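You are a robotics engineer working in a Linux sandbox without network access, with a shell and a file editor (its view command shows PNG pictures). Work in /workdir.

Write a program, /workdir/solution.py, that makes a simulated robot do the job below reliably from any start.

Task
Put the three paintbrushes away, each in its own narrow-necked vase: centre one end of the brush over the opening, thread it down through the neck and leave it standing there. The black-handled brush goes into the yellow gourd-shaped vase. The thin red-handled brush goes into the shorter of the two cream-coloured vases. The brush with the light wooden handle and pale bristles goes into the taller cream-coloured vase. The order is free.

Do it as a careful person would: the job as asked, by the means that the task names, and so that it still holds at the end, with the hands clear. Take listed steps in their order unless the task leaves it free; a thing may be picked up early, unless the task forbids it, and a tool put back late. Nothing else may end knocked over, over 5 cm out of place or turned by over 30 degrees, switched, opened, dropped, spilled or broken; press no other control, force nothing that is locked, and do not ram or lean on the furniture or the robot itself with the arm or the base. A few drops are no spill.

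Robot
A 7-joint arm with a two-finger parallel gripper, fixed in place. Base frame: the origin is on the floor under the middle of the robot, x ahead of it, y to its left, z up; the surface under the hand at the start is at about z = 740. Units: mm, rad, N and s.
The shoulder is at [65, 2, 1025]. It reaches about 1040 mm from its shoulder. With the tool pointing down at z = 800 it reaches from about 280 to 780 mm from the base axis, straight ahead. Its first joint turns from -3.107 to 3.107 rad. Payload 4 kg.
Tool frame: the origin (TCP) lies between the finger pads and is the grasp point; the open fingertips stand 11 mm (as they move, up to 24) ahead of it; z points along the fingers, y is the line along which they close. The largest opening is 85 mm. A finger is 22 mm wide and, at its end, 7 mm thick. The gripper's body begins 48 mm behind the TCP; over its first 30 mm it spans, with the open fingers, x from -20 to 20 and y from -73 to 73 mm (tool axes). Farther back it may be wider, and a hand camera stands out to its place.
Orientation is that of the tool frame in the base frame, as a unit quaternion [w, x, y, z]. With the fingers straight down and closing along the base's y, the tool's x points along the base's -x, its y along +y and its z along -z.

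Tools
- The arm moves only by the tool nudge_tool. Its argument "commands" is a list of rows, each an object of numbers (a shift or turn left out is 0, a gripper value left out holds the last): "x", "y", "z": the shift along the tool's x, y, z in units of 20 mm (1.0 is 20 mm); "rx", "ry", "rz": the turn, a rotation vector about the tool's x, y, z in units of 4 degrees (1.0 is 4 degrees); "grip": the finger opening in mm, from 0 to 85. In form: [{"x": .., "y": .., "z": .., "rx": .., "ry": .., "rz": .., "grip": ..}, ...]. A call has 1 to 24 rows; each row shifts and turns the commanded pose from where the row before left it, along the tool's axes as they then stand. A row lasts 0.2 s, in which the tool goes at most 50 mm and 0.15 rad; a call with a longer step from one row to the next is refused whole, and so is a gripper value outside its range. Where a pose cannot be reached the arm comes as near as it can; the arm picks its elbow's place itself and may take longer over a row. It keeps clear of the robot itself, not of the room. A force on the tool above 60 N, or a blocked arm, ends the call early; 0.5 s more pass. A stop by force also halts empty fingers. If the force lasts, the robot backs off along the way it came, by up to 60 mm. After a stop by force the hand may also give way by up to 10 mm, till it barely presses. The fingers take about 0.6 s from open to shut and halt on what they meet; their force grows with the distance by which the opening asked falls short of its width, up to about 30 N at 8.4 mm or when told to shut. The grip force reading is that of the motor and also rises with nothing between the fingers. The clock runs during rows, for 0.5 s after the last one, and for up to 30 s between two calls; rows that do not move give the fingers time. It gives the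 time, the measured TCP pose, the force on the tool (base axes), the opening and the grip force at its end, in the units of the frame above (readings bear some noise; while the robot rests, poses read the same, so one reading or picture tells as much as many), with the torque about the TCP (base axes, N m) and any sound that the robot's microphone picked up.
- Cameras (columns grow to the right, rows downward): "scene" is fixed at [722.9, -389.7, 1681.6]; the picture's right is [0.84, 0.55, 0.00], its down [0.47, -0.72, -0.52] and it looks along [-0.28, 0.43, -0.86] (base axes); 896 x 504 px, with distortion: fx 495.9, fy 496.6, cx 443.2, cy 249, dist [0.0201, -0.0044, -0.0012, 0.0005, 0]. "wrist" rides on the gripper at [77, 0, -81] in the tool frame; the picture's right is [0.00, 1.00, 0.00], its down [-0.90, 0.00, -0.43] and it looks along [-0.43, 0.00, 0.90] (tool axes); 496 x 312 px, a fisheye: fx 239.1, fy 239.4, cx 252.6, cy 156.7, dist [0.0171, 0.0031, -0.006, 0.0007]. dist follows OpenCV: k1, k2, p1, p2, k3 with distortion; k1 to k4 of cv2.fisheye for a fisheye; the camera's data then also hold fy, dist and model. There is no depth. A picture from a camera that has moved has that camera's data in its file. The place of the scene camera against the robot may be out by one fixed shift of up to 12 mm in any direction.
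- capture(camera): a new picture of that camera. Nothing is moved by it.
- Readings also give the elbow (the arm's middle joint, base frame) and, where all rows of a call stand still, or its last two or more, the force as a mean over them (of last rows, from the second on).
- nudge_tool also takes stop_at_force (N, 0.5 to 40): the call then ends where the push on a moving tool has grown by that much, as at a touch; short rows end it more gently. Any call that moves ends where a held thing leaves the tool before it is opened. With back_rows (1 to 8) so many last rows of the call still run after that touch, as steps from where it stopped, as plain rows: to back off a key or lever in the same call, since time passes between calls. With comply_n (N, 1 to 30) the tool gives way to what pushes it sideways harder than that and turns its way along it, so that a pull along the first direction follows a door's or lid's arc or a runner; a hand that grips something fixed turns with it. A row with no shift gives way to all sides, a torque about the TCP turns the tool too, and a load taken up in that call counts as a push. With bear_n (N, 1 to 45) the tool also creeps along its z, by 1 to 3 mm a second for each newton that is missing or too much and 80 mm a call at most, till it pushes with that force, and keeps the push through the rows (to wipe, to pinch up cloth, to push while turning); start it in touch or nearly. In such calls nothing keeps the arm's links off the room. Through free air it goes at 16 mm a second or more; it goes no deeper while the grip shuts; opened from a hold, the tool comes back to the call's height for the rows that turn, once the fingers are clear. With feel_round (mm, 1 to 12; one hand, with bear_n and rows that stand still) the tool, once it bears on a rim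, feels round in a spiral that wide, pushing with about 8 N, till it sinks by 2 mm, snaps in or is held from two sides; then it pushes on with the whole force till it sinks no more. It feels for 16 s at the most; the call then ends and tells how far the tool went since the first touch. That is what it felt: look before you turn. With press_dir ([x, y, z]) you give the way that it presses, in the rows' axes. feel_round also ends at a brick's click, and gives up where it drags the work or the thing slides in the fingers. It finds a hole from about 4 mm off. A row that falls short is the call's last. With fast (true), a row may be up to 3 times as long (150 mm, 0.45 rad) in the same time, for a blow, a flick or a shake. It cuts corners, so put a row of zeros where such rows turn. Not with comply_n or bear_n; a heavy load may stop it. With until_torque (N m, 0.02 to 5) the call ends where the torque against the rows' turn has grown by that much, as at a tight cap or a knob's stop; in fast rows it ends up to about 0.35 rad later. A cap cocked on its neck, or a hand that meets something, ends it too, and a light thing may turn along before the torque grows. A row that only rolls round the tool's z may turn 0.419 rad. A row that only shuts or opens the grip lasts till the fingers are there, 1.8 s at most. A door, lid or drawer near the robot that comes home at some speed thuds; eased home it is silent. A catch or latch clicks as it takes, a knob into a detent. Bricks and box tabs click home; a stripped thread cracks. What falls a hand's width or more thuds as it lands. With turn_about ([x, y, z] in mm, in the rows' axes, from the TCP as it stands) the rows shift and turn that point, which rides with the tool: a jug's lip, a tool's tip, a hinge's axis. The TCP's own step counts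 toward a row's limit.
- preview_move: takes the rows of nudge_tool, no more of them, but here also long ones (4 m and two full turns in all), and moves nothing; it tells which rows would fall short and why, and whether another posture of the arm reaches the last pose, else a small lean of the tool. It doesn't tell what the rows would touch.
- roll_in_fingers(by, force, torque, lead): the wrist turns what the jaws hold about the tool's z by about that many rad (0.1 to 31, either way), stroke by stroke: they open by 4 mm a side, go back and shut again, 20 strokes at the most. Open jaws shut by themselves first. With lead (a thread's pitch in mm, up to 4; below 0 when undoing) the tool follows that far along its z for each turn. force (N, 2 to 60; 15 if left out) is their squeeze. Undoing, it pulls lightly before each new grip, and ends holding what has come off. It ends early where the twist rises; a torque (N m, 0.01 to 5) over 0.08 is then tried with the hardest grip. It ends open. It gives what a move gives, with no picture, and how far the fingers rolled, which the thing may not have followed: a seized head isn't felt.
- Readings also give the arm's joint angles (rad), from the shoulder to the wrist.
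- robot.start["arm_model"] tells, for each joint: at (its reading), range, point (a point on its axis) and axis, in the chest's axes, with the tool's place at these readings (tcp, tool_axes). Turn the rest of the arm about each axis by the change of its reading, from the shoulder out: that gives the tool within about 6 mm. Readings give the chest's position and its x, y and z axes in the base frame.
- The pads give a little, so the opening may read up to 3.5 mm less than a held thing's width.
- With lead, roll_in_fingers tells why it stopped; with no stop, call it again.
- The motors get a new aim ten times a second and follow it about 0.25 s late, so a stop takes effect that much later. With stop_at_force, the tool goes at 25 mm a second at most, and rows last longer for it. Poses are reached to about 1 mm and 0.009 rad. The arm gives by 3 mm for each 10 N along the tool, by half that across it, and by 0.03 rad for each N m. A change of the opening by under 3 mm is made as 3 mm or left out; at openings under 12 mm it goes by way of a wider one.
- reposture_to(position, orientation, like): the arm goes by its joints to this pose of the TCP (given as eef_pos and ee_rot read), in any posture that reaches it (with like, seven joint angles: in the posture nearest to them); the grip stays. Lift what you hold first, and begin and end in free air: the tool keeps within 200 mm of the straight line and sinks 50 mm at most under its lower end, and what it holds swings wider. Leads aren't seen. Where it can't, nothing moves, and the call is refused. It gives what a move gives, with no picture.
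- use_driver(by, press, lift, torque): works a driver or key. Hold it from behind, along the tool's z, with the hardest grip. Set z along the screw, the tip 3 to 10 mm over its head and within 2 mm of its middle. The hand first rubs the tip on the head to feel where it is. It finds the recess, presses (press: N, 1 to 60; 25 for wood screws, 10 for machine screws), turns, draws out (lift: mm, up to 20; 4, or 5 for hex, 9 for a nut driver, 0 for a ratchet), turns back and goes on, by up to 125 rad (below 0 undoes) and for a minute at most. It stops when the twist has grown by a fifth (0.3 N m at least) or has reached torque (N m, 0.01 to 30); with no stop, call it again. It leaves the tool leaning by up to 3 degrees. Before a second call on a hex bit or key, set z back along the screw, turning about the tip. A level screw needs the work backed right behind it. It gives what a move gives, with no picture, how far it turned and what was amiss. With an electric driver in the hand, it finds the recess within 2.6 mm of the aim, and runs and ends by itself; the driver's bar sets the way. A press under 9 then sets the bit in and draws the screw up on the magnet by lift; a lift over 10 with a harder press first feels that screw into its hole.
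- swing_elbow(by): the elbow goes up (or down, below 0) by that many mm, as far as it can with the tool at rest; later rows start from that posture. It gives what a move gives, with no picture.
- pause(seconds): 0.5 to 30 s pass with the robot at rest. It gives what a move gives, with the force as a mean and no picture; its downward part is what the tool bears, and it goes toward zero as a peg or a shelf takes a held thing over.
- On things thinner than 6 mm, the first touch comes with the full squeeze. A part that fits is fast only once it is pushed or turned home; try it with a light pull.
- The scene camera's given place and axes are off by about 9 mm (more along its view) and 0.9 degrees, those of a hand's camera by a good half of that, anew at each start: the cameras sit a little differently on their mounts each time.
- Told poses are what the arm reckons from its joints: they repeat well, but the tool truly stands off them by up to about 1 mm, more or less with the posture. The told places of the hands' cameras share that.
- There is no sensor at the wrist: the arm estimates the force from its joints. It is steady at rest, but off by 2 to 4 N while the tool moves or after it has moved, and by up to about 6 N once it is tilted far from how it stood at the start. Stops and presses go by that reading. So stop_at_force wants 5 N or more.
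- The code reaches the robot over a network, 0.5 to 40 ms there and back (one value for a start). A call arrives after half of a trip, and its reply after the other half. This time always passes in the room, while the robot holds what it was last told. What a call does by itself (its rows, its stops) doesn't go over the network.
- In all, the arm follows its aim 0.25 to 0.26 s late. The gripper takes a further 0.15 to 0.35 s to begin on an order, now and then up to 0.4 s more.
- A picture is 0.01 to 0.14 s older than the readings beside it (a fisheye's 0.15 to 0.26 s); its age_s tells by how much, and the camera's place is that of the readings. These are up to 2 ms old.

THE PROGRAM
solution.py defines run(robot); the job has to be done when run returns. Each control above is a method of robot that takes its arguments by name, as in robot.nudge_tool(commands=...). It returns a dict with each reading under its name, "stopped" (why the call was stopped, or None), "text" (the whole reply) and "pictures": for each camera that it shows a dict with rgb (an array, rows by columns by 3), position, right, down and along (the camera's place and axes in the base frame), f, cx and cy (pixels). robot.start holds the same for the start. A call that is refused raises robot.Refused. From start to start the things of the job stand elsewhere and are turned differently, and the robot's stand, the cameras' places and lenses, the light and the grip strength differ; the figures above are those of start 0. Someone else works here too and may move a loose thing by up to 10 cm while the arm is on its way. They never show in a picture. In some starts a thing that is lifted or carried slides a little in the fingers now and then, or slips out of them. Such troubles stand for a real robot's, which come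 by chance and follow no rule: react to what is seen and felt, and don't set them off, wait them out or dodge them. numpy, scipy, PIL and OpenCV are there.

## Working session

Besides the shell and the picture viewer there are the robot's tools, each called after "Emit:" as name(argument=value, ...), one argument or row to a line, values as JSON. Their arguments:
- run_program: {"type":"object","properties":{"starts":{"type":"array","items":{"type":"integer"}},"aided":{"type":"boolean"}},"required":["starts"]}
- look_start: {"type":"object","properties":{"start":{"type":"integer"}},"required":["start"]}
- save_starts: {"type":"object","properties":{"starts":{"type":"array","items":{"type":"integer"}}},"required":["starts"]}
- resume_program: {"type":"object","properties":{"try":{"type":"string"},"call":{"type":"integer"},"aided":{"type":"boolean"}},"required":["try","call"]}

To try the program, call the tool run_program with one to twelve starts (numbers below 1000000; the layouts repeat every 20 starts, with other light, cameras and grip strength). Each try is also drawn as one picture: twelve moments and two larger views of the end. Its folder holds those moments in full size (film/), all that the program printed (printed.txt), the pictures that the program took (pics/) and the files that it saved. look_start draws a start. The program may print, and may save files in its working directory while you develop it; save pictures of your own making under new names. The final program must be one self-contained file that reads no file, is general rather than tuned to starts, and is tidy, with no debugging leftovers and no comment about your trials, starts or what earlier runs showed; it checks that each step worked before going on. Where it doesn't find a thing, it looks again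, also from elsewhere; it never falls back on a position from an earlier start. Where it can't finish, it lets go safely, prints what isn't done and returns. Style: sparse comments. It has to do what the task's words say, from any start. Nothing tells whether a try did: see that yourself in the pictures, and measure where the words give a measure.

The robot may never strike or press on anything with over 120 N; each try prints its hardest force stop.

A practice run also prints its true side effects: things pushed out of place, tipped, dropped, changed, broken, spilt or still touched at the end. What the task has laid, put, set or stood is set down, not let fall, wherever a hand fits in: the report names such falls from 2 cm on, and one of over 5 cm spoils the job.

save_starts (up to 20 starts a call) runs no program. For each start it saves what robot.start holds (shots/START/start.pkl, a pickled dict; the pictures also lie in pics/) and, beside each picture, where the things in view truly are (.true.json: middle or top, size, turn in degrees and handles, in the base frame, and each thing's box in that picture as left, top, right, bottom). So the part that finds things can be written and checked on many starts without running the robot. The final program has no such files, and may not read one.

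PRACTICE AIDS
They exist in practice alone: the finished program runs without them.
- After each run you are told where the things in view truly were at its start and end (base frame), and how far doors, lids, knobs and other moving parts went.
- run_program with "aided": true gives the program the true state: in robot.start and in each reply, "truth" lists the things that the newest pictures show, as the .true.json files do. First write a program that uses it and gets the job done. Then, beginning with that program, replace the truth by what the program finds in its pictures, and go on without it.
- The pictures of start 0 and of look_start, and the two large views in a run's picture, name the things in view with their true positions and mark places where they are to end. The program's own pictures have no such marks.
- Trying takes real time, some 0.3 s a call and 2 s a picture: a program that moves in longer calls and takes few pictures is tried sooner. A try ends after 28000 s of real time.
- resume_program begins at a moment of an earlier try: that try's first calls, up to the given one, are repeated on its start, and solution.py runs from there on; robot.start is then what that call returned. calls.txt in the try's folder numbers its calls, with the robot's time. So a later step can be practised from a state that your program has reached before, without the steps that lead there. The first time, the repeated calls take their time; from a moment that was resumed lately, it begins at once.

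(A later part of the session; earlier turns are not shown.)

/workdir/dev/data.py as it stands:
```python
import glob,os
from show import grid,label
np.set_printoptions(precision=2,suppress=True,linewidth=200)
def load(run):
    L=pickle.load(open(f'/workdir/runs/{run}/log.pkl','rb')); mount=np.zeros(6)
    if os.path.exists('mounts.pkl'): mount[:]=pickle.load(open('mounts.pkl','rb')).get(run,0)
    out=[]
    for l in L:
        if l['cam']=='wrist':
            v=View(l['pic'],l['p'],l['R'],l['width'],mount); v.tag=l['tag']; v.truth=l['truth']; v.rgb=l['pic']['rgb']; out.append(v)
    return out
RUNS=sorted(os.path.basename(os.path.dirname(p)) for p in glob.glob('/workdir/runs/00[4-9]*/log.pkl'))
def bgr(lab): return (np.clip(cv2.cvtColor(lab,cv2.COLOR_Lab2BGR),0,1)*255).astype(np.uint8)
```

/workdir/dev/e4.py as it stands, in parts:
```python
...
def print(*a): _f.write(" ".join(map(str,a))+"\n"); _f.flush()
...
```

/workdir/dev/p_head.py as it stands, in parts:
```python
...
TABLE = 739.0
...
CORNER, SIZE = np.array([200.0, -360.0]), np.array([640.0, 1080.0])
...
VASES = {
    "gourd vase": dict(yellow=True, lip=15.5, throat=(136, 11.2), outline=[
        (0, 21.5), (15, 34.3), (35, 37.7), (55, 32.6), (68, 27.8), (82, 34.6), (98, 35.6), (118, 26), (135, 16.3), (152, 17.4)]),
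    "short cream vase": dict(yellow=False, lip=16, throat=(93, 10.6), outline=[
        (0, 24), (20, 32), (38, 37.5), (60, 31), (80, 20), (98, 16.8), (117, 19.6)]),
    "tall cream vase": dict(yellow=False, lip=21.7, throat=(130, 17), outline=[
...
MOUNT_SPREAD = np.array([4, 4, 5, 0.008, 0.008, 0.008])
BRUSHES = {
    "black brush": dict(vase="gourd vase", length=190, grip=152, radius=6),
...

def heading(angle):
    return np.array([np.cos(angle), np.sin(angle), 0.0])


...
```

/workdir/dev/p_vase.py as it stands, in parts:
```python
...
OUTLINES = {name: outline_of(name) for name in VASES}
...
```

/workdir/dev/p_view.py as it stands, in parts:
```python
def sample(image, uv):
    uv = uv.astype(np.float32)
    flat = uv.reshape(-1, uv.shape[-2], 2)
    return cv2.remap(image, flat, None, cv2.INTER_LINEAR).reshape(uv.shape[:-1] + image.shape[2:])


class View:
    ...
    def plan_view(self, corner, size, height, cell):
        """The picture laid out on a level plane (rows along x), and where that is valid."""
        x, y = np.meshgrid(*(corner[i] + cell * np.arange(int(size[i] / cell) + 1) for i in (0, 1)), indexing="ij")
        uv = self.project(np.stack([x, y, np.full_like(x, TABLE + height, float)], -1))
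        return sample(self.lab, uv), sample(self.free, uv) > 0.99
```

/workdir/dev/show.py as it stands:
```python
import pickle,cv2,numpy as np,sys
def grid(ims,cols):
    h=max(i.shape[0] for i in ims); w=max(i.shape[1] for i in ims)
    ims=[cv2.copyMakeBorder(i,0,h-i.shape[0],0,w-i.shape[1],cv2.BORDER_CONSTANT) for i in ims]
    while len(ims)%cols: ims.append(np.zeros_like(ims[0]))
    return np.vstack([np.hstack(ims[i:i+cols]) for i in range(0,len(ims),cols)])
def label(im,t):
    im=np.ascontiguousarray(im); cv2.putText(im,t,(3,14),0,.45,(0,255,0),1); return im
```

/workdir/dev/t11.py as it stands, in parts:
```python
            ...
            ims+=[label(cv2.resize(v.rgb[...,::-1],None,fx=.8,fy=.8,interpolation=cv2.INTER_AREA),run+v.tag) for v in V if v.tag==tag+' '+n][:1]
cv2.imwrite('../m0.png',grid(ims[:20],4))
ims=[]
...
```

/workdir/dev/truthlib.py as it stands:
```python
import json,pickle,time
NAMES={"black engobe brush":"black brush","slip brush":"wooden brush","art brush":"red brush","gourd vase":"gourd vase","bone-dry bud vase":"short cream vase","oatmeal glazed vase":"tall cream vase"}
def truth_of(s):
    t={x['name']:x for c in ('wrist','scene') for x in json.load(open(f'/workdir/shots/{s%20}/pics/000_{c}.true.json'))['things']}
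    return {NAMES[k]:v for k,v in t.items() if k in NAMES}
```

View /workdir/m0.png

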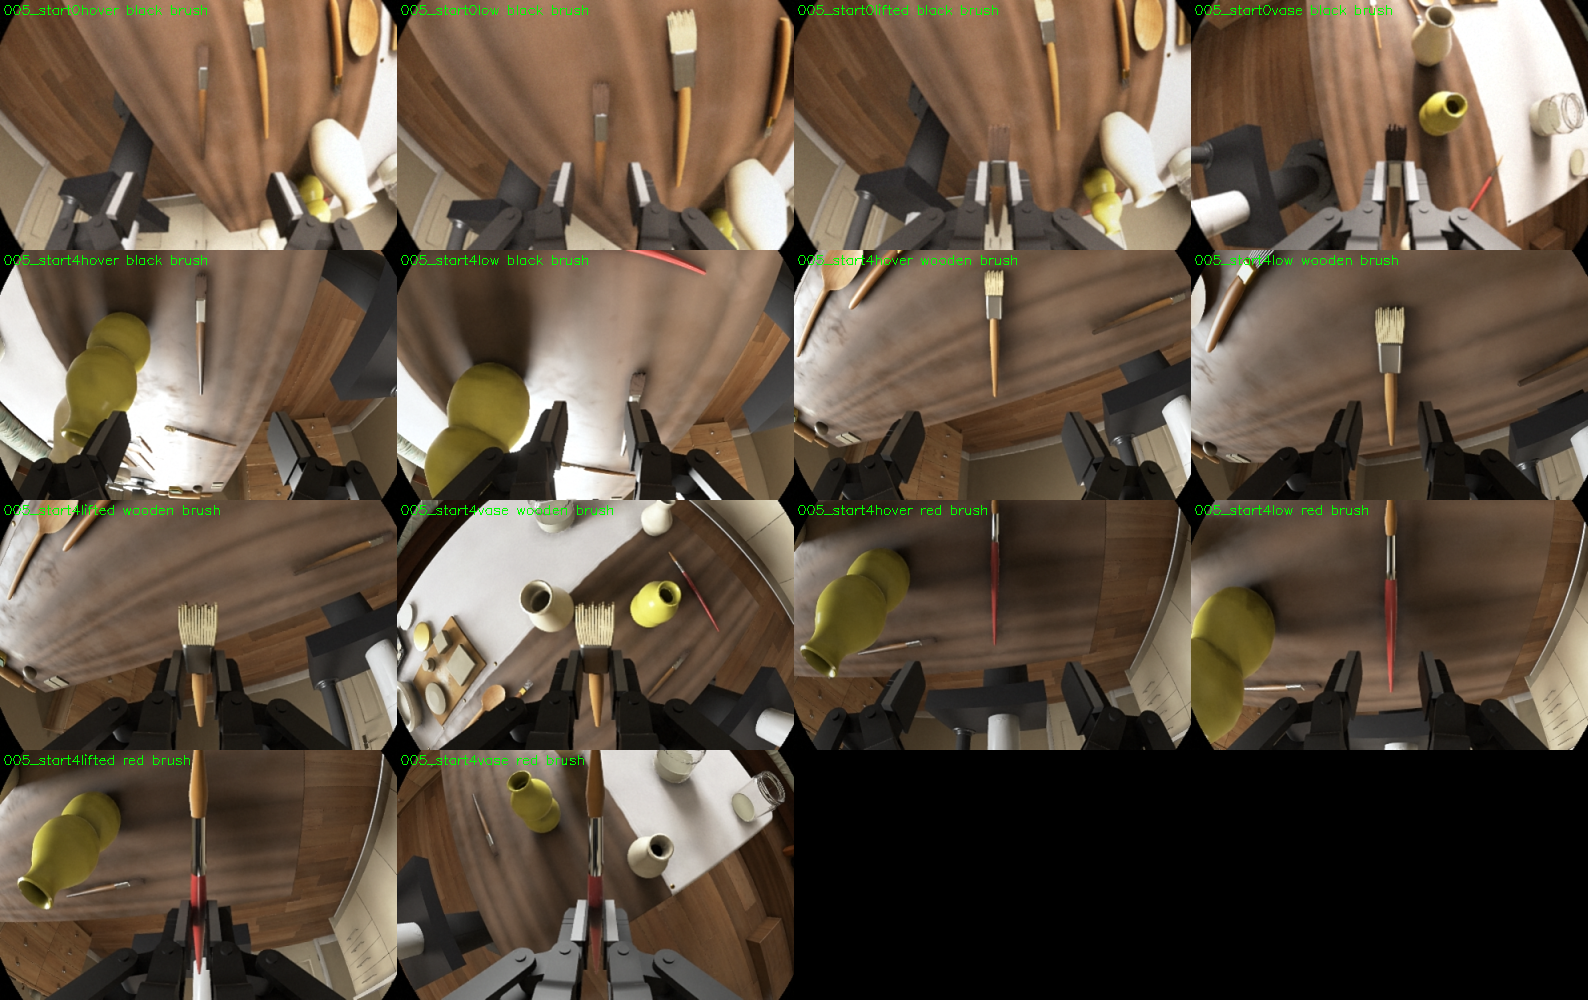

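View /workdir/m1.png

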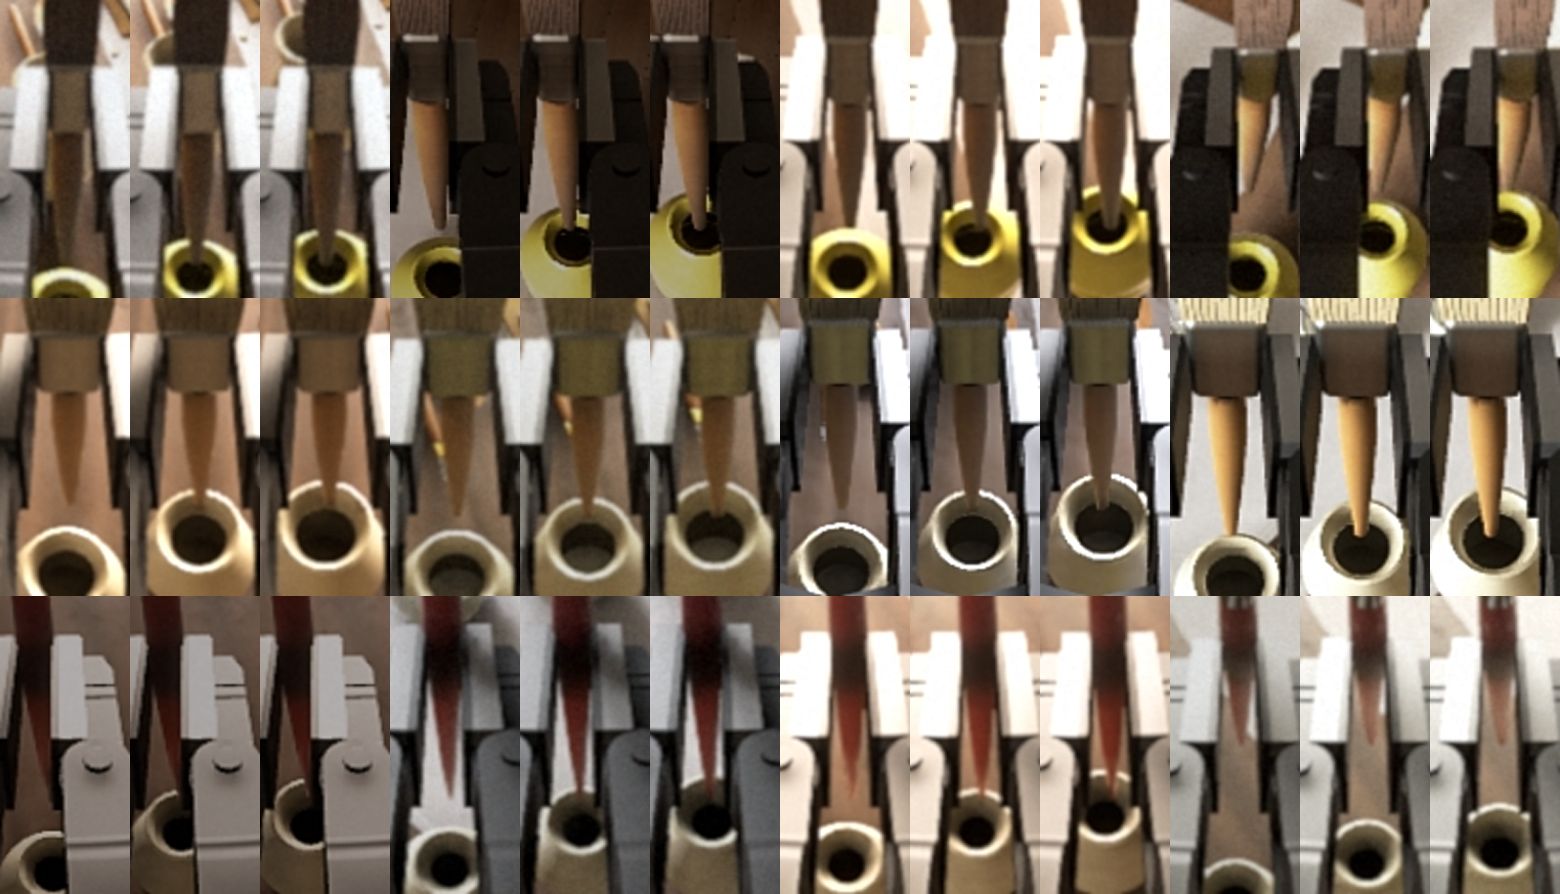

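```bash
cd /workdir/runs; for d in 005_start*; do echo "== $d"; grep -E "SLID|MOVED|STOP| lost| shut" $d/notes.txt | cut -c1-175; done | head -120
```

```text
== 005_start0
  shut t=48.0 w=12.2 f=29.9 F=[-0.9, -2.9, 1.2] centre_tool=[-50.5  -0.   36.5] yaw=70.0 tilt=2 z=[737.0, 755.0] stop=None
== 005_start1
  shut t=56.1 w=12.1 f=39.3 F=[-0.3, -1.2, -0.9] centre_tool=[-47.5  -0.1  41.6] yaw=3.0 tilt=2 z=[737.0, 755.0] stop=None
  shut t=119.6 w=9.2 f=40.0 F=[0.5, -0.3, -0.4] centre_tool=[-15.9   0.4  30.3] yaw=45.0 tilt=2 z=[739.0, 749.0] stop=None
== 005_start10
  shut t=49.0 w=18.0 f=30.4 F=[-1.0, 0.9, -1.2] centre_tool=[-48.6  -0.3  42.4] yaw=-77.0 tilt=2 z=[737.0, 755.0] stop=None
SLID wooden brush [-48.2   0.3  42.5] [ 69.2  10.1 153.9] t 52.0 w 0.0 tool z [-0.9  3.7 -9.3] [340.8 488.3 915.6]
STOP time_s: 52.0 | eef_pos: [340.8, 488.3, 915.6] | ee_rot: [-0.117, 0.767, -0.612, -0.153] | contact_force: [-1.0, 0.6, -1.2] | ft_torque: [0.41, -0.24, -0.33] | gripper_wid
SLID wooden brush [ 69.2  10.1 153.9] [ 68.4  14.  154.4] t 53.0 w 0.0 tool z [-0.9  3.7 -9.3] [340.8 488.3 915.7]
  lost t=56.5 w=85.2 f=0.1 F=[-1.2, 0.9, -1.4] centre_tool=[ 68.3  14.  154.4] yaw=-81.0 tilt=90 z=[733.0, 760.0] stop=None
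  shut t=80.9 w=9.2 f=30.4 F=[-1.8, 1.6, 1.1] centre_tool=[-15.2   0.1  30.7] yaw=41.0 tilt=1 z=[739.0, 749.0] stop=None
== 005_start11
  shut t=58.4 w=12.0 f=27.4 F=[-0.8, -1.0, 0.1] centre_tool=[-47.8   0.8  41.7] yaw=170.0 tilt=2 z=[737.0, 754.0] stop=None
  shut t=112.7 w=17.9 f=27.6 F=[-0.7, 0.4, 0.5] centre_tool=[-49.4   1.1  41.6] yaw=-177.0 tilt=2 z=[737.0, 755.0] stop=None
SLID wooden brush [-49.2   1.4  42.3] [-48.4   2.1  45.7] t 115.5 w 17.9 tool z [ 3.7  0.3 -9.3] [458.2 293.1 915.2]
SLID wooden brush [-48.9   0.9  46.5] [-50.    0.4  49. ] t 125.1 w 17.9 tool z [ 0.1  9.3 -3.7] [ 547.2  219.9 1087.5]
  shut t=167.7 w=9.2 f=27.4 F=[-0.5, -0.2, -0.4] centre_tool=[-14.9   0.2  30.5] yaw=81.0 tilt=3 z=[739.0, 750.0] stop=None
== 005_start12
MOVED black brush [423.0, 270.0, 746.0] 105.0 [442.0, 204.0, 746.0] 105.0 39.5 [407.  328.5 768.8]
  shut t=44.4 w=0.0 f=18.6 F=[0.7, 1.4, -0.1] centre_tool=[-111.6   -0.2   66.8] yaw=105.0 tilt=2 z=[737.0, 755.0] stop=None
SLID black brush [-111.6   -0.2   66.8] [-104.3   -0.1   85.3] t 45.7 w 0.0 tool z [ 1.  -3.6 -9.3] [408.1 328.  786.2]
SLID black brush [-104.3   -0.1   85.3] [-55.9   1.8 206.6] t 47.4 w 0.0 tool z [ 1.  -3.6 -9.3] [407.  328.8 916.3]
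  lost t=52.2 w=85.3 f=0.1 F=[0.9, 1.4, -1.5] centre_tool=[-56.1   1.7 206.4] yaw=105.0 tilt=2 z=[737.0, 755.0] stop=None
  shut t=73.0 w=18.0 f=22.8 F=[0.4, 2.0, -0.5] centre_tool=[-49.2   0.6  41.5] yaw=81.0 tilt=2 z=[737.0, 754.0] stop=None
SLID wooden brush [-49.   -0.2  41.8] [-48.3  -0.   44.8] t 81.4 w 18.0 tool z [ 1.4  5.1 -8.5] [ 495.5  168.9 1041.5]
SLID wooden brush [-48.2  -0.5  45.8] [-50.4  -0.2  45.8] t 98.7 w 18.0 tool z [ 2.4  9.  -3.8] [599.3 214.2 912.9]
  shut t=129.5 w=9.3 f=22.5 F=[1.4, 0.6, 1.8] centre_tool=[-16.7   0.3  28. ] yaw=158.0 tilt=1 z=[739.0, 749.0] stop=None
SLID red brush [-16.9  -0.1  27.4] [-13.    0.7  36.3] t 132.4 w 9.3 tool z [ 2.7 -1.1 -9.6] [ 388.5 -158.   916. ]
SLID red brush [-12.4   0.8  36.9] [-8.4  1.  41.3] t 155.6 w 9.3 tool z [ 4.8  8.3 -2.9] [ 608.6 -148.7  884. ]
== 005_start3
  shut t=61.3 w=17.9 f=30.7 F=[0.1, -0.1, 3.1] centre_tool=[-48.9  -0.5  41.6] yaw=124.0 tilt=2 z=[737.0, 755.0] stop=None
SLID wooden brush [-49.6  -0.4  41.7] [-47.5  -0.2  45.1] t 64.2 w 17.9 tool z [ 2.1 -3.2 -9.3] [418.2 322.8 915.7]
MOVED red brush [428.0, -67.0, 744.0] -70.0 [404.0, -53.0, 744.0] -71.0 111.2 [437.4 -91.2 810.6]
MOVED red brush [404.0, -53.0, 744.0] -71.0 [346.0, -22.0, 744.0] -77.0 112.3 [437.2 -90.9 811. ]
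== 005_start4
MOVED black brush [467.0, 80.0, 746.0] -90.0 [465.0, 82.0, 746.0] -90.0 37.3 [467.2  19.7 810.4]
MOVED black brush [465.0, 82.0, 746.0] -90.0 [429.0, 137.0, 746.0] -89.0 38.4 [467.3  19.8 810.8]
  shut t=58.9 w=18.0 f=23.4 F=[-0.3, 0.4, 0.5] centre_tool=[-49.6  -0.1  41.7] yaw=-29.0 tilt=2 z=[737.0, 755.0] stop=None
  shut t=114.6 w=9.2 f=23.5 F=[-0.1, 0.4, 0.7] centre_tool=[-16.2  -0.5  28.2] yaw=-12.0 tilt=1 z=[739.0, 749.0] stop=None
== 005_start5
  shut t=44.3 w=12.0 f=39.6 F=[2.0, -0.5, 0.2] centre_tool=[-47.4   0.2  40.6] yaw=-124.0 tilt=2 z=[737.0, 755.0] stop=None
SLID black brush [-47.5   0.3  41.4] [-45.9  -0.1  45. ] t 47.2 w 12.0 tool z [ 2.   3.1 -9.3] [462.8 115.8 915.8]
SLID black brush [-45.8  -0.4  45.4] [-45.    0.2  47.9] t 52.9 w 12.0 tool z [ 2.6 -4.5 -8.5] [ 535.8  113.5 1041.4]
SLID black brush [-44.7   0.3  48.1] [-43.5  -0.3  49.8] t 63.5 w 12.0 tool z [ 4.6 -8.  -3.7] [ 646.5   96.8 1043.9]
MOVED red brush [514.0, -28.0, 744.0] 57.0 [512.0, -27.0, 745.0] 57.0 65.7 [ 646.5   97.  1043.9]
  shut t=97.6 w=18.0 f=38.4 F=[2.4, 0.6, 2.2] centre_tool=[-49.4  -0.4  41.5] yaw=163.0 tilt=2 z=[737.0, 755.0] stop=None
SLID wooden brush [-49.4  -0.4  41.5] [-40.7  -0.5  60. ] t 98.7 w 0.0 tool z [ 3.6 -1.1 -9.3] [424.7 572.  786.6]
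STOP time_s: 98.7 | eef_pos: [424.7, 572.0, 786.6] | ee_rot: [0.187, 0.145, 0.971, -0.028] | contact_force: [1.4, 0.2, -1.5] | ft_torque: [0.05, -0.07, -0.15] | gripper_width:
SLID wooden brush [-40.7  -0.5  60. ] [  6.8   0.5 180.1] t 100.5 w 0.0 tool z [ 3.5 -1.1 -9.3] [424.3 571.6 915.8]
  lost t=105.1 w=85.2 f=0.0 F=[0.8, 1.1, -0.6] centre_tool=[  6.9   0.1 179.7] yaw=163.0 tilt=2 z=[737.0, 755.0] stop=None
== 005_start6
MOVED black brush [612.0, 45.0, 746.0] 171.0 [543.0, 98.0, 745.0] 169.0 42.9 [552.1  54.9 770.1]
  shut t=47.7 w=0.0 f=23.1 F=[0.7, -0.5, -0.5] centre_tool=[22.3 42.4 11.6] yaw=169.0 tilt=2 z=[737.0, 755.0] stop=None
SLID black brush [22.3 42.4 11.6] [29.8 42.4 30.8] t 48.8 w 0.0 tool z [ 3.7 -0.6 -9.3] [552.4  54.7 785.8]
SLID black brush [29.8 42.4 30.8] [ 79.   42.2 151.3] t 50.5 w 0.0 tool z [ 3.7 -0.6 -9.3] [552.   54.7 915.9]
  lost t=55.1 w=84.9 f=0.1 F=[-0.4, -0.5, -0.4] centre_tool=[ 78.5  42.6 151. ] yaw=169.0 tilt=2 z=[737.0, 755.0] stop=None
  shut t=80.4 w=17.9 f=32.1 F=[-2.4, 0.0, 4.6] centre_tool=[-48.5  -1.6  39.7] yaw=-70.0 tilt=2 z=[737.0, 755.0] stop=None
== 005_start7
  shut t=47.4 w=12.0 f=38.2 F=[-0.4, -0.5, 1.2] centre_tool=[-48.3  -0.3  41.6] yaw=84.0 tilt=2 z=[737.0, 755.0] stop=None
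  shut t=106.7 w=9.2 f=38.1 F=[-2.4, 0.0, 0.7] centre_tool=[-15.6  -0.2  30.3] yaw=12.0 tilt=0 z=[739.0, 749.0] stop=None
== 005_start8
  shut t=43.2 w=12.0 f=19.6 F=[-1.5, -1.2, -1.5] centre_tool=[-50.6   0.6  36.3] yaw=-138.0 tilt=2 z=[737.0, 755.0] stop=None
== 005_start9
MOVED black brush [354.0, 1.0, 746.0] -78.0 [356.0, -2.0, 746.0] -78.0 53.4 [366.2 -58.1 810.8]
MOVED black brush [356.0, -2.0, 746.0] -78.0 [421.0, -66.0, 746.0] -74.0 54.4 [366.6 -58.3 811. ]
  shut t=77.8 w=18.0 f=39.0 F=[-1.0, -1.7, 1.2] centre_tool=[-49.1   0.2  41.6] yaw=109.0 tilt=2 z=[737.0, 755.0] stop=None
  shut t=133.7 w=9.3 f=38.7 F=[-0.8, 0.5, -1.3] centre_tool=[-15.3  -0.2  30.3] yaw=33.0 tilt=1 z=[739.0, 749.0] stop=None
```

```bash
cd /workdir/dev; cat > t12.py <<'EOF'
exec(''.join(open(f).read() for f in ('p_head.py','p_view.py','p_vase.py','truthlib.py','data.py')))
def F(lab): return np.stack([np.log(lab[...,0]+16),lab[...,1]/(lab[...,0]+16),lab[...,2]/(lab[...,0]+16)],-1)
for run in RUNS[:9]:
    o=[];c=[]
    for v in load(run):
        if v.tag.split()[0] not in ('survey','brush','hover','low'): continue
        l,ok=v.plan_view(np.array([380,-150.]),np.array([250,650]),0,5)
        o.append(np.median(F(l)[ok],0) if ok.sum()>300 else np.zeros(3))
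        l,ok=v.plan_view(np.array([740,-150.]),np.array([100,250]),0,5)
        c.append(np.median(F(l)[ok],0)[0] if ok.sum()>100 else 0)
    o=np.array(o); print(run,'\n',o[:,0],'\n',o[:,1],'\n',np.array(c))
EOF
python t12.py
```

```text
004_start2 
 [4.02 4.1  4.06 3.99 4.02 4.06 4.02 4.1  4.06 4.05 4.1  4.18 4.15 4.43 4.4 ] 
 [0.13 0.13 0.13 0.14 0.13 0.12 0.12 0.11 0.1  0.14 0.12 0.11 0.11 0.02 0.02] 
 [4.69 4.74 4.7  4.69 0.   4.7  0.   4.67 4.64 0.   0.   0.   4.67 4.69 0.  ]
005_start0 
 [4.15 4.17 4.17 4.06 4.12 4.21 4.16 4.12 4.05 4.19 4.11] 
 [0.18 0.18 0.19 0.19 0.18 0.16 0.18 0.19 0.17 0.18 0.19] 
 [4.71 4.71 4.73 4.63 0.   4.75 0.   4.74 4.71 0.   4.68]
005_start1 
 [3.63 3.72 3.64 3.64 3.68 3.66 3.69 3.64 3.67 3.67 3.71 3.6  3.59] 
 [0.19 0.2  0.21 0.21 0.19 0.17 0.2  0.2  0.2  0.21 0.18 0.21 0.2 ] 
 [4.28 4.38 4.33 4.37 0.   4.22 4.39 0.   0.   0.   4.35 0.   0.  ]
005_start10 
 [3.9  3.95 3.99 3.96 3.99 3.9  4.02 3.95 4.25 4.33 4.09 3.69 3.61] 
 [0.11 0.11 0.12 0.12 0.11 0.1  0.06 0.13 0.08 0.05 0.09 0.13 0.13] 
 [4.55 4.45 4.52 4.47 0.   4.47 0.   0.   0.   0.   4.52 0.   0.  ]
005_start11 
 [3.86 4.02 4.09 4.1  4.08 3.99 4.05 4.05 3.89 4.09 4.04 4.04 3.96 3.95 3.94] 
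 [0.19 0.19 0.2  0.2  0.19 0.17 0.17 0.18 0.18 0.18 0.19 0.19 0.19 0.2  0.2 ] 
 [4.56 4.67 4.69 4.7  0.   4.59 0.   4.69 4.64 0.   4.64 4.34 0.   0.   0.  ]
005_start12 
 [3.92 3.91 3.87 3.91 3.86 3.88 3.96 3.85 3.95 3.98 3.87 3.96 3.8  3.9  3.92] 
 [0.12 0.12 0.13 0.13 0.12 0.09 0.12 0.13 0.12 0.11 0.13 0.13 0.12 0.09 0.09] 
 [4.64 4.57 4.52 4.55 0.   4.53 0.   4.59 0.   0.   4.56 4.63 0.   4.61 4.66]
005_start3 
 [3.69 3.9  3.97 3.93 3.93 3.85 3.93 4.01 3.9  3.9  3.69 4.3  4.29] 
 [0.12 0.11 0.13 0.12 0.11 0.1  0.09 0.12 0.12 0.12 0.12 0.06 0.07] 
 [4.33 4.34 4.47 4.4  0.   4.41 0.   0.   4.64 4.14 4.2  4.75 0.  ]
005_start4 
 [3.97 3.92 3.97 3.93 3.98 4.   3.99 4.37 4.45 3.92 4.04 3.96 4.17 3.85 3.95] 
 [0.1  0.11 0.13 0.12 0.11 0.09 0.09 0.03 0.02 0.12 0.12 0.11 0.1  0.06 0.02] 
 [4.62 4.54 4.62 4.56 0.   4.65 0.   4.69 0.   0.   0.   0.   4.7  0.   0.  ]
005_start5 
 [3.93 4.05 3.99 4.01 3.97 4.01 3.99 4.44 4.24 4.05 3.99 3.98 3.89] 
 [0.14 0.15 0.16 0.16 0.15 0.14 0.15 0.06 0.09 0.16 0.16 0.15 0.16] 
 [4.61 4.69 4.63 4.64 0.   4.67 0.   4.7  4.67 0.   0.   0.   4.59]
```

```bash
cd /workdir/dev; python - <<'EOF'
s=open('p_head.py').read()
a=s.index('BRUSHES = {'); b=s.index('def heading')
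s=s[:a]+'''# Brush parts from the handle's tip on, as (end, half width, tone against the table's); mark is the most telling part.
BRUSHES = {
    "red brush": dict(vase="short cream vase", grip=132, width=9.2, mark=1, parts=[
        (50, 2.5, (-0.03, 0.33, 0.08)), (165, 4.2, (0.02, 0.46, 0.12)),
        (196, 3, (-0.03, -0.09, -0.09)), (225, 2.5, (0.17, 0.02, 0.12))]),
    "wooden brush": dict(vase="tall cream vase", grip=158, width=18, mark=3, parts=[
        (70, 3.7, (0.3, 0.02, 0.13)), (143, 5.5, (0.33, 0.02, 0.16)),
        (172, 8.5, (0.2, -0.115, -0.12)), (200, 9, (0.53, -0.13, 0.01))]),
    "black brush": dict(vase="gourd vase", grip=152, width=12, mark=3, parts=[
        (60, 3, (-0.2, -0.02, -0.03)), (100, 4.5, (-0.1, 0, 0.02)), (134, 5, (-0.06, 0.04, 0.09)),
        (163, 6, (0.11, -0.11, -0.11)), (190, 6, (-0.22, 0, -0.05))]),
}


'''+s[b:]
open('p_head.py','w').write(s)
EOF
cat > p_brush.py <<'EOF'


def tones(lab):
    """Log brightness and two hues that do not depend on the strength of the light."""
    light = lab[..., :1] + 16
    return np.concatenate([np.log(light), lab[..., 1:] / light], -1)


def table_tone(views):
    plans = [view.plan_view(np.array([380, -150]), (250, 650), 0, 5) for view in views]
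    return np.median(np.concatenate([tones(lab[ok]) for lab, ok in plans]), 0)


def length_of(name):
    return BRUSHES[name]["parts"][-1][0]


def unlike(difference, spread):
    square = ((difference / spread) ** 2).sum(-1)
    return square / (square + 3)


class TableMap:
    """The table from above at 1 mm a cell, merged from views, without what the vases hide."""

    def __init__(self, views, corner, size, tone, obstacles):
        self.corner, total, weights = corner, 0, 1e-9
        for view in views:
            lab, ok = view.plan_view(corner, size, 6, 1)
            eye, ok = view.eye - [*corner, TABLE + 6], ok.astype(np.uint8)
            for xy, outline in obstacles.values():
                for height, radius in outline[outline[:, 0] < eye[2] - 10]:
                    scale = eye[2] / (eye[2] + 6 - height)
                    centre = eye[:2] + (xy - corner - eye[:2]) * scale
                    cv2.circle(ok, (int(centre[1]), int(centre[0])), int((radius + 3) * scale), 0, -1)
            x, y = np.ogrid[:ok.shape[0], :ok.shape[1]]
            weight = ok * (300 * eye[2] / ((x - eye[0]) ** 2 + (y - eye[1]) ** 2 + eye[2] ** 2)) ** 4
            total, weights = total + weight[..., None] * (tones(lab) - tone), weights + weight
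        self.tones = cv2.blur((total / weights[..., None]).astype(np.float32), (2, 2), anchor=(0, 0))
        self.seen = (weights > 1e-4).astype(np.float32)

    def score(self, name, poses):
        """How much like this brush the strips at these poses (middle x, y and heading to the bristles) look."""
        parts, length = BRUSHES[name]["parts"], length_of(name)
        along = np.arange(2, length, 4.0)
        index = np.searchsorted([end for end, _, _ in parts], along)
        half, expected = (np.array([part[k] for part in parts])[index] for k in (1, 2))
        weight = np.where(index >= len(parts) - 2, 2.0, 1.0)
        across = np.column_stack([-half - 3, -0.55 * half, 0 * half, 0.55 * half, half + 3])
        cos, sin = np.cos(poses[:, 2, None, None]), np.sin(poses[:, 2, None, None])
        along = (along - length / 2)[:, None]
        x = poses[:, 0, None, None] - self.corner[0] + along * cos - across * sin
        y = poses[:, 1, None, None] - self.corner[1] + along * sin + across * cos
        uv = np.stack([y, x], -1).reshape(len(poses), -1, 2)
        tone = sample(self.tones, uv).reshape(x.shape + (3,))
        weight = weight * (sample(self.seen, uv).reshape(x.shape).min(2) > 0.99)
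        inside = tone[:, :, 1:4].mean(2)
        spread = np.array([0.25, 0.035, 0.05]) + 0.18 * np.abs(expected)
        contrast = unlike(inside[:, :, None] - tone[:, :, ::4], np.array([0.12, 0.03, 0.04])).min(2)
        return ((contrast - unlike(inside - expected, spread)) * weight).sum(1) / (weight.sum(1) + 0.3 * len(along))

    def refine(self, name, pose):
        steps = np.array(list(np.ndindex(3, 3, 3)), float) - 1
        for size in (3, 3, 3, 3, 2, 2, 1, 1, 1, 0.5, 0.5):
            cos, sin = np.cos(pose[2]), np.sin(pose[2])
            poses = pose + size * steps @ [[2 * cos, 2 * sin, 0], [-0.7 * sin, 0.7 * cos, 0], [0, 0, 0.01]]
            scores = self.score(name, poses)
            pose = poses[scores.argmax()]
        return scores.max(), pose

    def find(self, name):
        """The best (score, pose) for this brush."""
        parts, mark = BRUSHES[name]["parts"], BRUSHES[name]["mark"]
        tone = np.array(parts[mark][2])
        alike = self.seen * (1 - unlike(self.tones - tone, np.array([0.3, 0.035, 0.05]) + 0.18 * np.abs(tone)))
        blob = cv2.GaussianBlur(alike, (0, 0), 4) - cv2.GaussianBlur(alike, (0, 0), 14)
        peaks = np.argwhere((blob == cv2.dilate(blob, np.ones((9, 9)))) & (blob > 0.03))
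        offset = (parts[mark - 1][0] + parts[mark][0] - length_of(name)) / 2
        angle, reach = (a.ravel() for a in np.meshgrid(np.radians(np.arange(0, 360, 3)), offset + np.array([-8, 0, 8])))
        guesses = []
        for peak in sorted(peaks, key=lambda peak: -blob[tuple(peak)])[:30]:
            x, y = self.corner + peak
            poses = np.column_stack([x - reach * np.cos(angle), y - reach * np.sin(angle), angle])
            scores = self.score(name, poses)
            guesses.append((scores.max(), poses[scores.argmax()]))
        guesses = sorted(guesses, key=lambda guess: -guess[0])[:8]
        self.dbg = [self.refine(name, pose) for _, pose in guesses]
        return max(self.dbg, key=lambda guess: guess[0], default=(-1, None))
EOF
cat > t13.py <<'EOF'
exec(''.join(open(f).read() for f in ('p_head.py','p_view.py','p_vase.py','p_brush.py','truthlib.py','data.py')))
def err(t,p):
    a=np.radians(t['yaw']); d=p[:2]-t['centre'][:2]; return np.array([d@heading(a)[:2],d@heading(a+np.pi/2)[:2],(np.degrees(p[2]-a)+180)%360-180])
for run in RUNS:
    V=load(run); S=[v for v in V if v.tag=='survey']; t0=time.time(); T=S[0].truth
    obs={n:(np.array(T[n]['centre'][:2]),OUTLINES[n]) for n in VASES}; tone=table_tone(S)
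    M=TableMap(S,CORNER,SIZE,tone,obs); out=run
    for n in BRUSHES:
        s,p=M.find(n); oth=[x for x,q in M.dbg if np.abs(err(T[n],q)).max()>40]
        out+=' | %.2f (%.2f) %s'%(s,max(oth,default=-1),err(T[n],p).round(1))
    print(out,round(time.time()-t0,1))
    for n in BRUSHES:
        out=''
        for v in V:
            if v.tag in ('brush '+n,'hover '+n,'low '+n):
                t=v.truth[n]; M=TableMap([v],np.array(t['centre'][:2])-170,(340,340),tone,obs); s,p=M.find(n)
                out+=' | %s %.2f %s'%(v.tag[:3],s,err(t,p).round(1) if p is not None else '')
        print('      ',n[:5],out)
EOF
python t13.py
```

```text
004_start2 | 0.52 (0.22) [-1.1 -0.6 -0.4] | 0.44 (0.38) [ 0.5 -3.4  1.4] | 0.44 (0.44) [-288.7  606.4   -6.2] 1.6
       red b  | bru 0.54 [-0.1 -1.4  0.7] | hov 0.44 [34.2 -1.6  0.9] | low 0.30 [75.3 -1.3  1.1]
       woode  | bru 0.57 [ 0.9 -2.2  0.9] | hov 0.50 [-0.  -0.6 -0. ] | low 0.32 [  4.9  25.9 -17.3]
       black  | bru 0.39 [ 0.8 -0.2 -1.1] | hov 0.42 [ 0.7  1.2 -0.6] | low 0.43 [-0.6  1.  -1. ]
005_start0 | 0.33 (0.27) [-1.4 -1.  -0.7] | 0.35 (0.35) [ 317.4 -309.2  111.4] | 0.41 (0.41) [-409.2 -556.8  117. ] 1.5
       red b  | bru 0.56 [-1.5 -0.5 -1. ]
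       woode  | bru 0.35 [-1.5 -0.  -0.1]
       black  | bru 0.23 [ 57.  -67.3  16.8] | hov 0.31 [ 180.9  -30.4 -165.3] | low 0.28 [-221.7   12.5   22.8]
005_start1 | 0.55 (0.23) [-0.5  0.3  0.6] | 0.45 (0.37) [ 2.   0.1 -0.1] | 0.41 (0.41) [ 341.6 -407.7  176.9] 1.5
       red b  | bru 0.52 [0.2 1.8 0.3] | hov 0.59 [-1.3 -1.   0. ] | low 0.56 [-1.7 -1.   0. ]
       woode  | bru 0.60 [ 1.6 -0.4 -0.3]
       black  | bru 0.40 [-1.5 -2.2 -1.4] | hov 0.36 [-4.5  0.5  1.1] | low 0.37 [-1.5 -2.5 -1.4]
005_start10 | 0.43 (0.11) [-0.3  0.3  0.1] | 0.45 (0.41) [-1.8 -1.   1.1] | 0.37 (0.37) [-134.  -608.7  118.3] 1.5
       red b  | bru 0.51 [2.4 1.2 0. ] | hov 0.50 [ 1.4  1.4 -1.7] | low 0.51 [ 0.1 -0.2 -0.4]
       woode  | bru 0.61 [-0.9  0.3  0.7] | hov 0.48 [-1.1 -0.9  1.1] | low 0.44 [-0.6 -0.7  0.6]
       black  | bru 0.30 [-1.3  1.5 -1.6]
005_start11 | 0.49 (0.13) [-0.9  3.1  0.7] | 0.45 (0.40) [ 2.1  2.8 -2.3] | 0.41 (0.41) [-321.3  224.6    9.9] 1.5
       red b  | bru 0.48 [-0.4  2.2  0. ] | hov 0.52 [0.1 2.6 0.3] | low 0.48 [-1.5  1.   0.9]
       woode  | bru 0.57 [ 1.2  1.3 -1.7] | hov 0.50 [ 0.3  2.5 -1.1] | low 0.54 [ 0.2  1.6 -0.3]
       black  | bru 0.30 [ 2.1  3.3 -1.1] | hov 0.35 [ 1.1  0.8 -0.7] | low 0.31 [  44.1 -168.7   83.9]
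005_start12 | 0.36 (0.15) [1.3 3.6 0.1] | 0.53 (0.40) [1.1 0.3 0.3] | 0.33 (0.33) [  -3.1 -471.1   69.7] 1.6
       red b  | bru 0.55 [ 1.2  0.6 -0.4] | hov 0.49 [ 0.8 -1.  -0.4] | low 0.59 [ 0.3 -1.  -1.1]
       woode  | bru 0.49 [ 1.  -1.1  0.9] | hov 0.49 [-0.3 -0.9  0.9] | low 0.52 [-1.  -1.1  0.3]
       black  | bru 0.31 [-101.1  119.7  162.6] | hov 0.29 [-24.2 214.2 -51.1] | low 0.36 [-10.7 218.2 -93.6]
005_start3 | 0.52 (0.23) [ 1.8  0.4 -0.1] | 0.60 (0.41) [-0.  -0.6 -0.1] | 0.47 (0.47) [-396.9  217.5   14.3] 1.5
       red b  | bru 0.51 [ 0.9 -0.6  0. ] | hov 0.37 [48.8 -2.3  0.1] | low 0.32 [-3.1 -5.5 -0. ]
       woode  | bru 0.57 [0.6 0.2 0.6] | hov 0.60 [-0.7 -2.8  0.9] | low 0.54 [-0.8 -2.6  1.1]
       black  | bru 0.42 [-1.3  1.4 -0.7]
005_start4 | 0.45 (0.17) [ 1.7 -0.3  0. ] | 0.53 (0.41) [-0.2 -0.7  1. ] | 0.35 (0.35) [292.3 331.3 -90.7] 1.5
       red b  | bru 0.57 [ 0.9 -0.8  0.3] | hov 0.51 [ 0.4  0.7 -0.3] | low 0.58 [-0.5  0.4  0.6]
       woode  | bru 0.65 [-0.8 -0.7  0.3] | hov 0.67 [-1.1  0.  -0.4] | low 0.66 [-1.7  1.2 -0.7]
       black  | bru 0.40 [-0.5  0.7 -1.1] | hov 0.38 [  83.6 -228.2   76. ] | low 0.42 [ 59.7 108.4 -19. ]
005_start5 | 0.47 (0.23) [-0.5  0.4  0. ] | 0.45 (0.41) [-0.   0.4 -1. ] | 0.41 (0.41) [ 49.4 508.  -54.1] 1.4
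       red b  | bru 0.43 [-2.5  0.4 -0.3]
       woode  | bru 0.54 [ 1.2  1.3 -0.9] | hov 0.55 [-0.5  0.2  0.1] | low 0.59 [-2.1 -1.9 -0.6]
       black  | bru 0.38 [-0.1 -1.8  1.3] | hov 0.36 [-193.8   20.4    7. ] | low 0.32 [-182.2   -0.5   28.3]
005_start6 | 0.11 (0.11) [127.8 647.7 -98.3] | 0.43 (0.39) [-0.3 -1.6  0.9] | 0.35 (0.35) [-209.3 -380.8    3.3] 1.4
       red b  | bru 0.27 [-5.4 -0.7 -0.4]
       woode  | bru 0.57 [ 0.2 -0.2  0.3] | hov 0.58 [ 81.5 100.3 -18.6] | low 0.53 [ 16.8 122.1 162.3]
       black  | bru 0.29 [-131.3  189.9  -73.9] | hov 0.41 [ 1.5 -0.5 -1.1] | low 0.32 [ 2.8 -2.5 -0.6]
005_start7 | 0.52 (0.18) [1.5 0.4 0. ] | 0.54 (0.54) [ 155.9 -224.    10.2] | 0.43 (0.43) [-378.7 -471.5  101.4] 1.4
       red b  | bru 0.49 [ 1.8  1.2 -0.6] | hov 0.55 [ 1.4 -1.4 -0.6] | low 0.58 [-0.2 -1.6 -0.9]
       woode  | bru 0.42 [ 1.1 -1.8 -0. ]
       black  | bru 0.29 [-1.1 -0.9  1.4] | hov 0.26 [115.  127.6 171.9] | low 0.39 [-26.5 207.8 -49.3]
005_start8 | 0.36 (0.14) [-1.1  1.5 -0.1] | 0.58 (0.35) [-0.3  1.7  0.1] | 0.28 (0.28) [-533.    73.9  -46.1] 1.4
       red b  | bru 0.53 [-0.5  3.1  0.4]
       woode  | bru 0.59 [-0.4  0.9  0.4]
       black  | bru 0.31 [-0.3  0.4 -1.4] | hov 0.39 [-209.5  -81.5   54.6] | low 0.32 [ -68.5 -128.1   30.1]
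005_start9 | 0.53 (0.09) [-2.7  0.2 -0.3] | 0.64 (0.38) [0.9 0.1 0.4] | 0.36 (0.34) [-2.6 -0.8  0. ] 1.4
       red b  | bru 0.51 [-2.5  0.5 -0.6] | hov 0.61 [-0.5 -0.8  0. ] | low 0.56 [-3.5 -1.5 -0.3]
       woode  | bru 0.63 [0.9 0.2 0.9] | hov 0.59 [-0.2 -1.9  0.9] | low 0.57 [-1.5 -2.6  0.9]
       black  | bru 0.38 [ 120.6 -189.   163.7] | hov 0.40 [-260.  -146.3   18.9] | low 0.42 [ -71.7 -186.8   43. ]
```

```bash
cd /workdir/dev; cat > t14.py <<'EOF'
exec(''.join(open(f).read() for f in ('p_head.py','p_view.py','p_vase.py','p_brush.py','truthlib.py','data.py')))
def show(M,tone):
    t=M.tones+tone; L=np.exp(t[...,0]); im=bgr(np.stack([L-16,t[...,1]*L,t[...,2]*L],-1).astype(np.float32)); im[M.seen<1]=(80,0,80); return im
ims=[]
for run in ['004_start2','005_start0','005_start6','005_start7']:
    V=load(run); S=[v for v in V if v.tag=='survey']; T=S[0].truth
    obs={n:(np.array(T[n]['centre'][:2]),OUTLINES[n]) for n in VASES}; tone=table_tone(S)
    M=TableMap(S,CORNER,SIZE,tone,obs); im=show(M,tone)
    for n,c in zip(BRUSHES,((0,0,255),(0,255,255),(255,0,0))):
        s,p=M.find(n); h=heading(p[2])[:2]*length_of(n)/2; o=heading(p[2]+1.57)[:2]*14
        cv2.arrowedLine(im,tuple((p[:2]-h+o-CORNER)[::-1].astype(int)),tuple((p[:2]+h+o-CORNER)[::-1].astype(int)),c,1,tipLength=.05)
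    ims.append(cv2.resize(im,None,fx=.75,fy=.75,interpolation=cv2.INTER_AREA))
cv2.imwrite('../m0.png',grid(ims,2))
EOF
python t14.py
```

```text
(no output)
```

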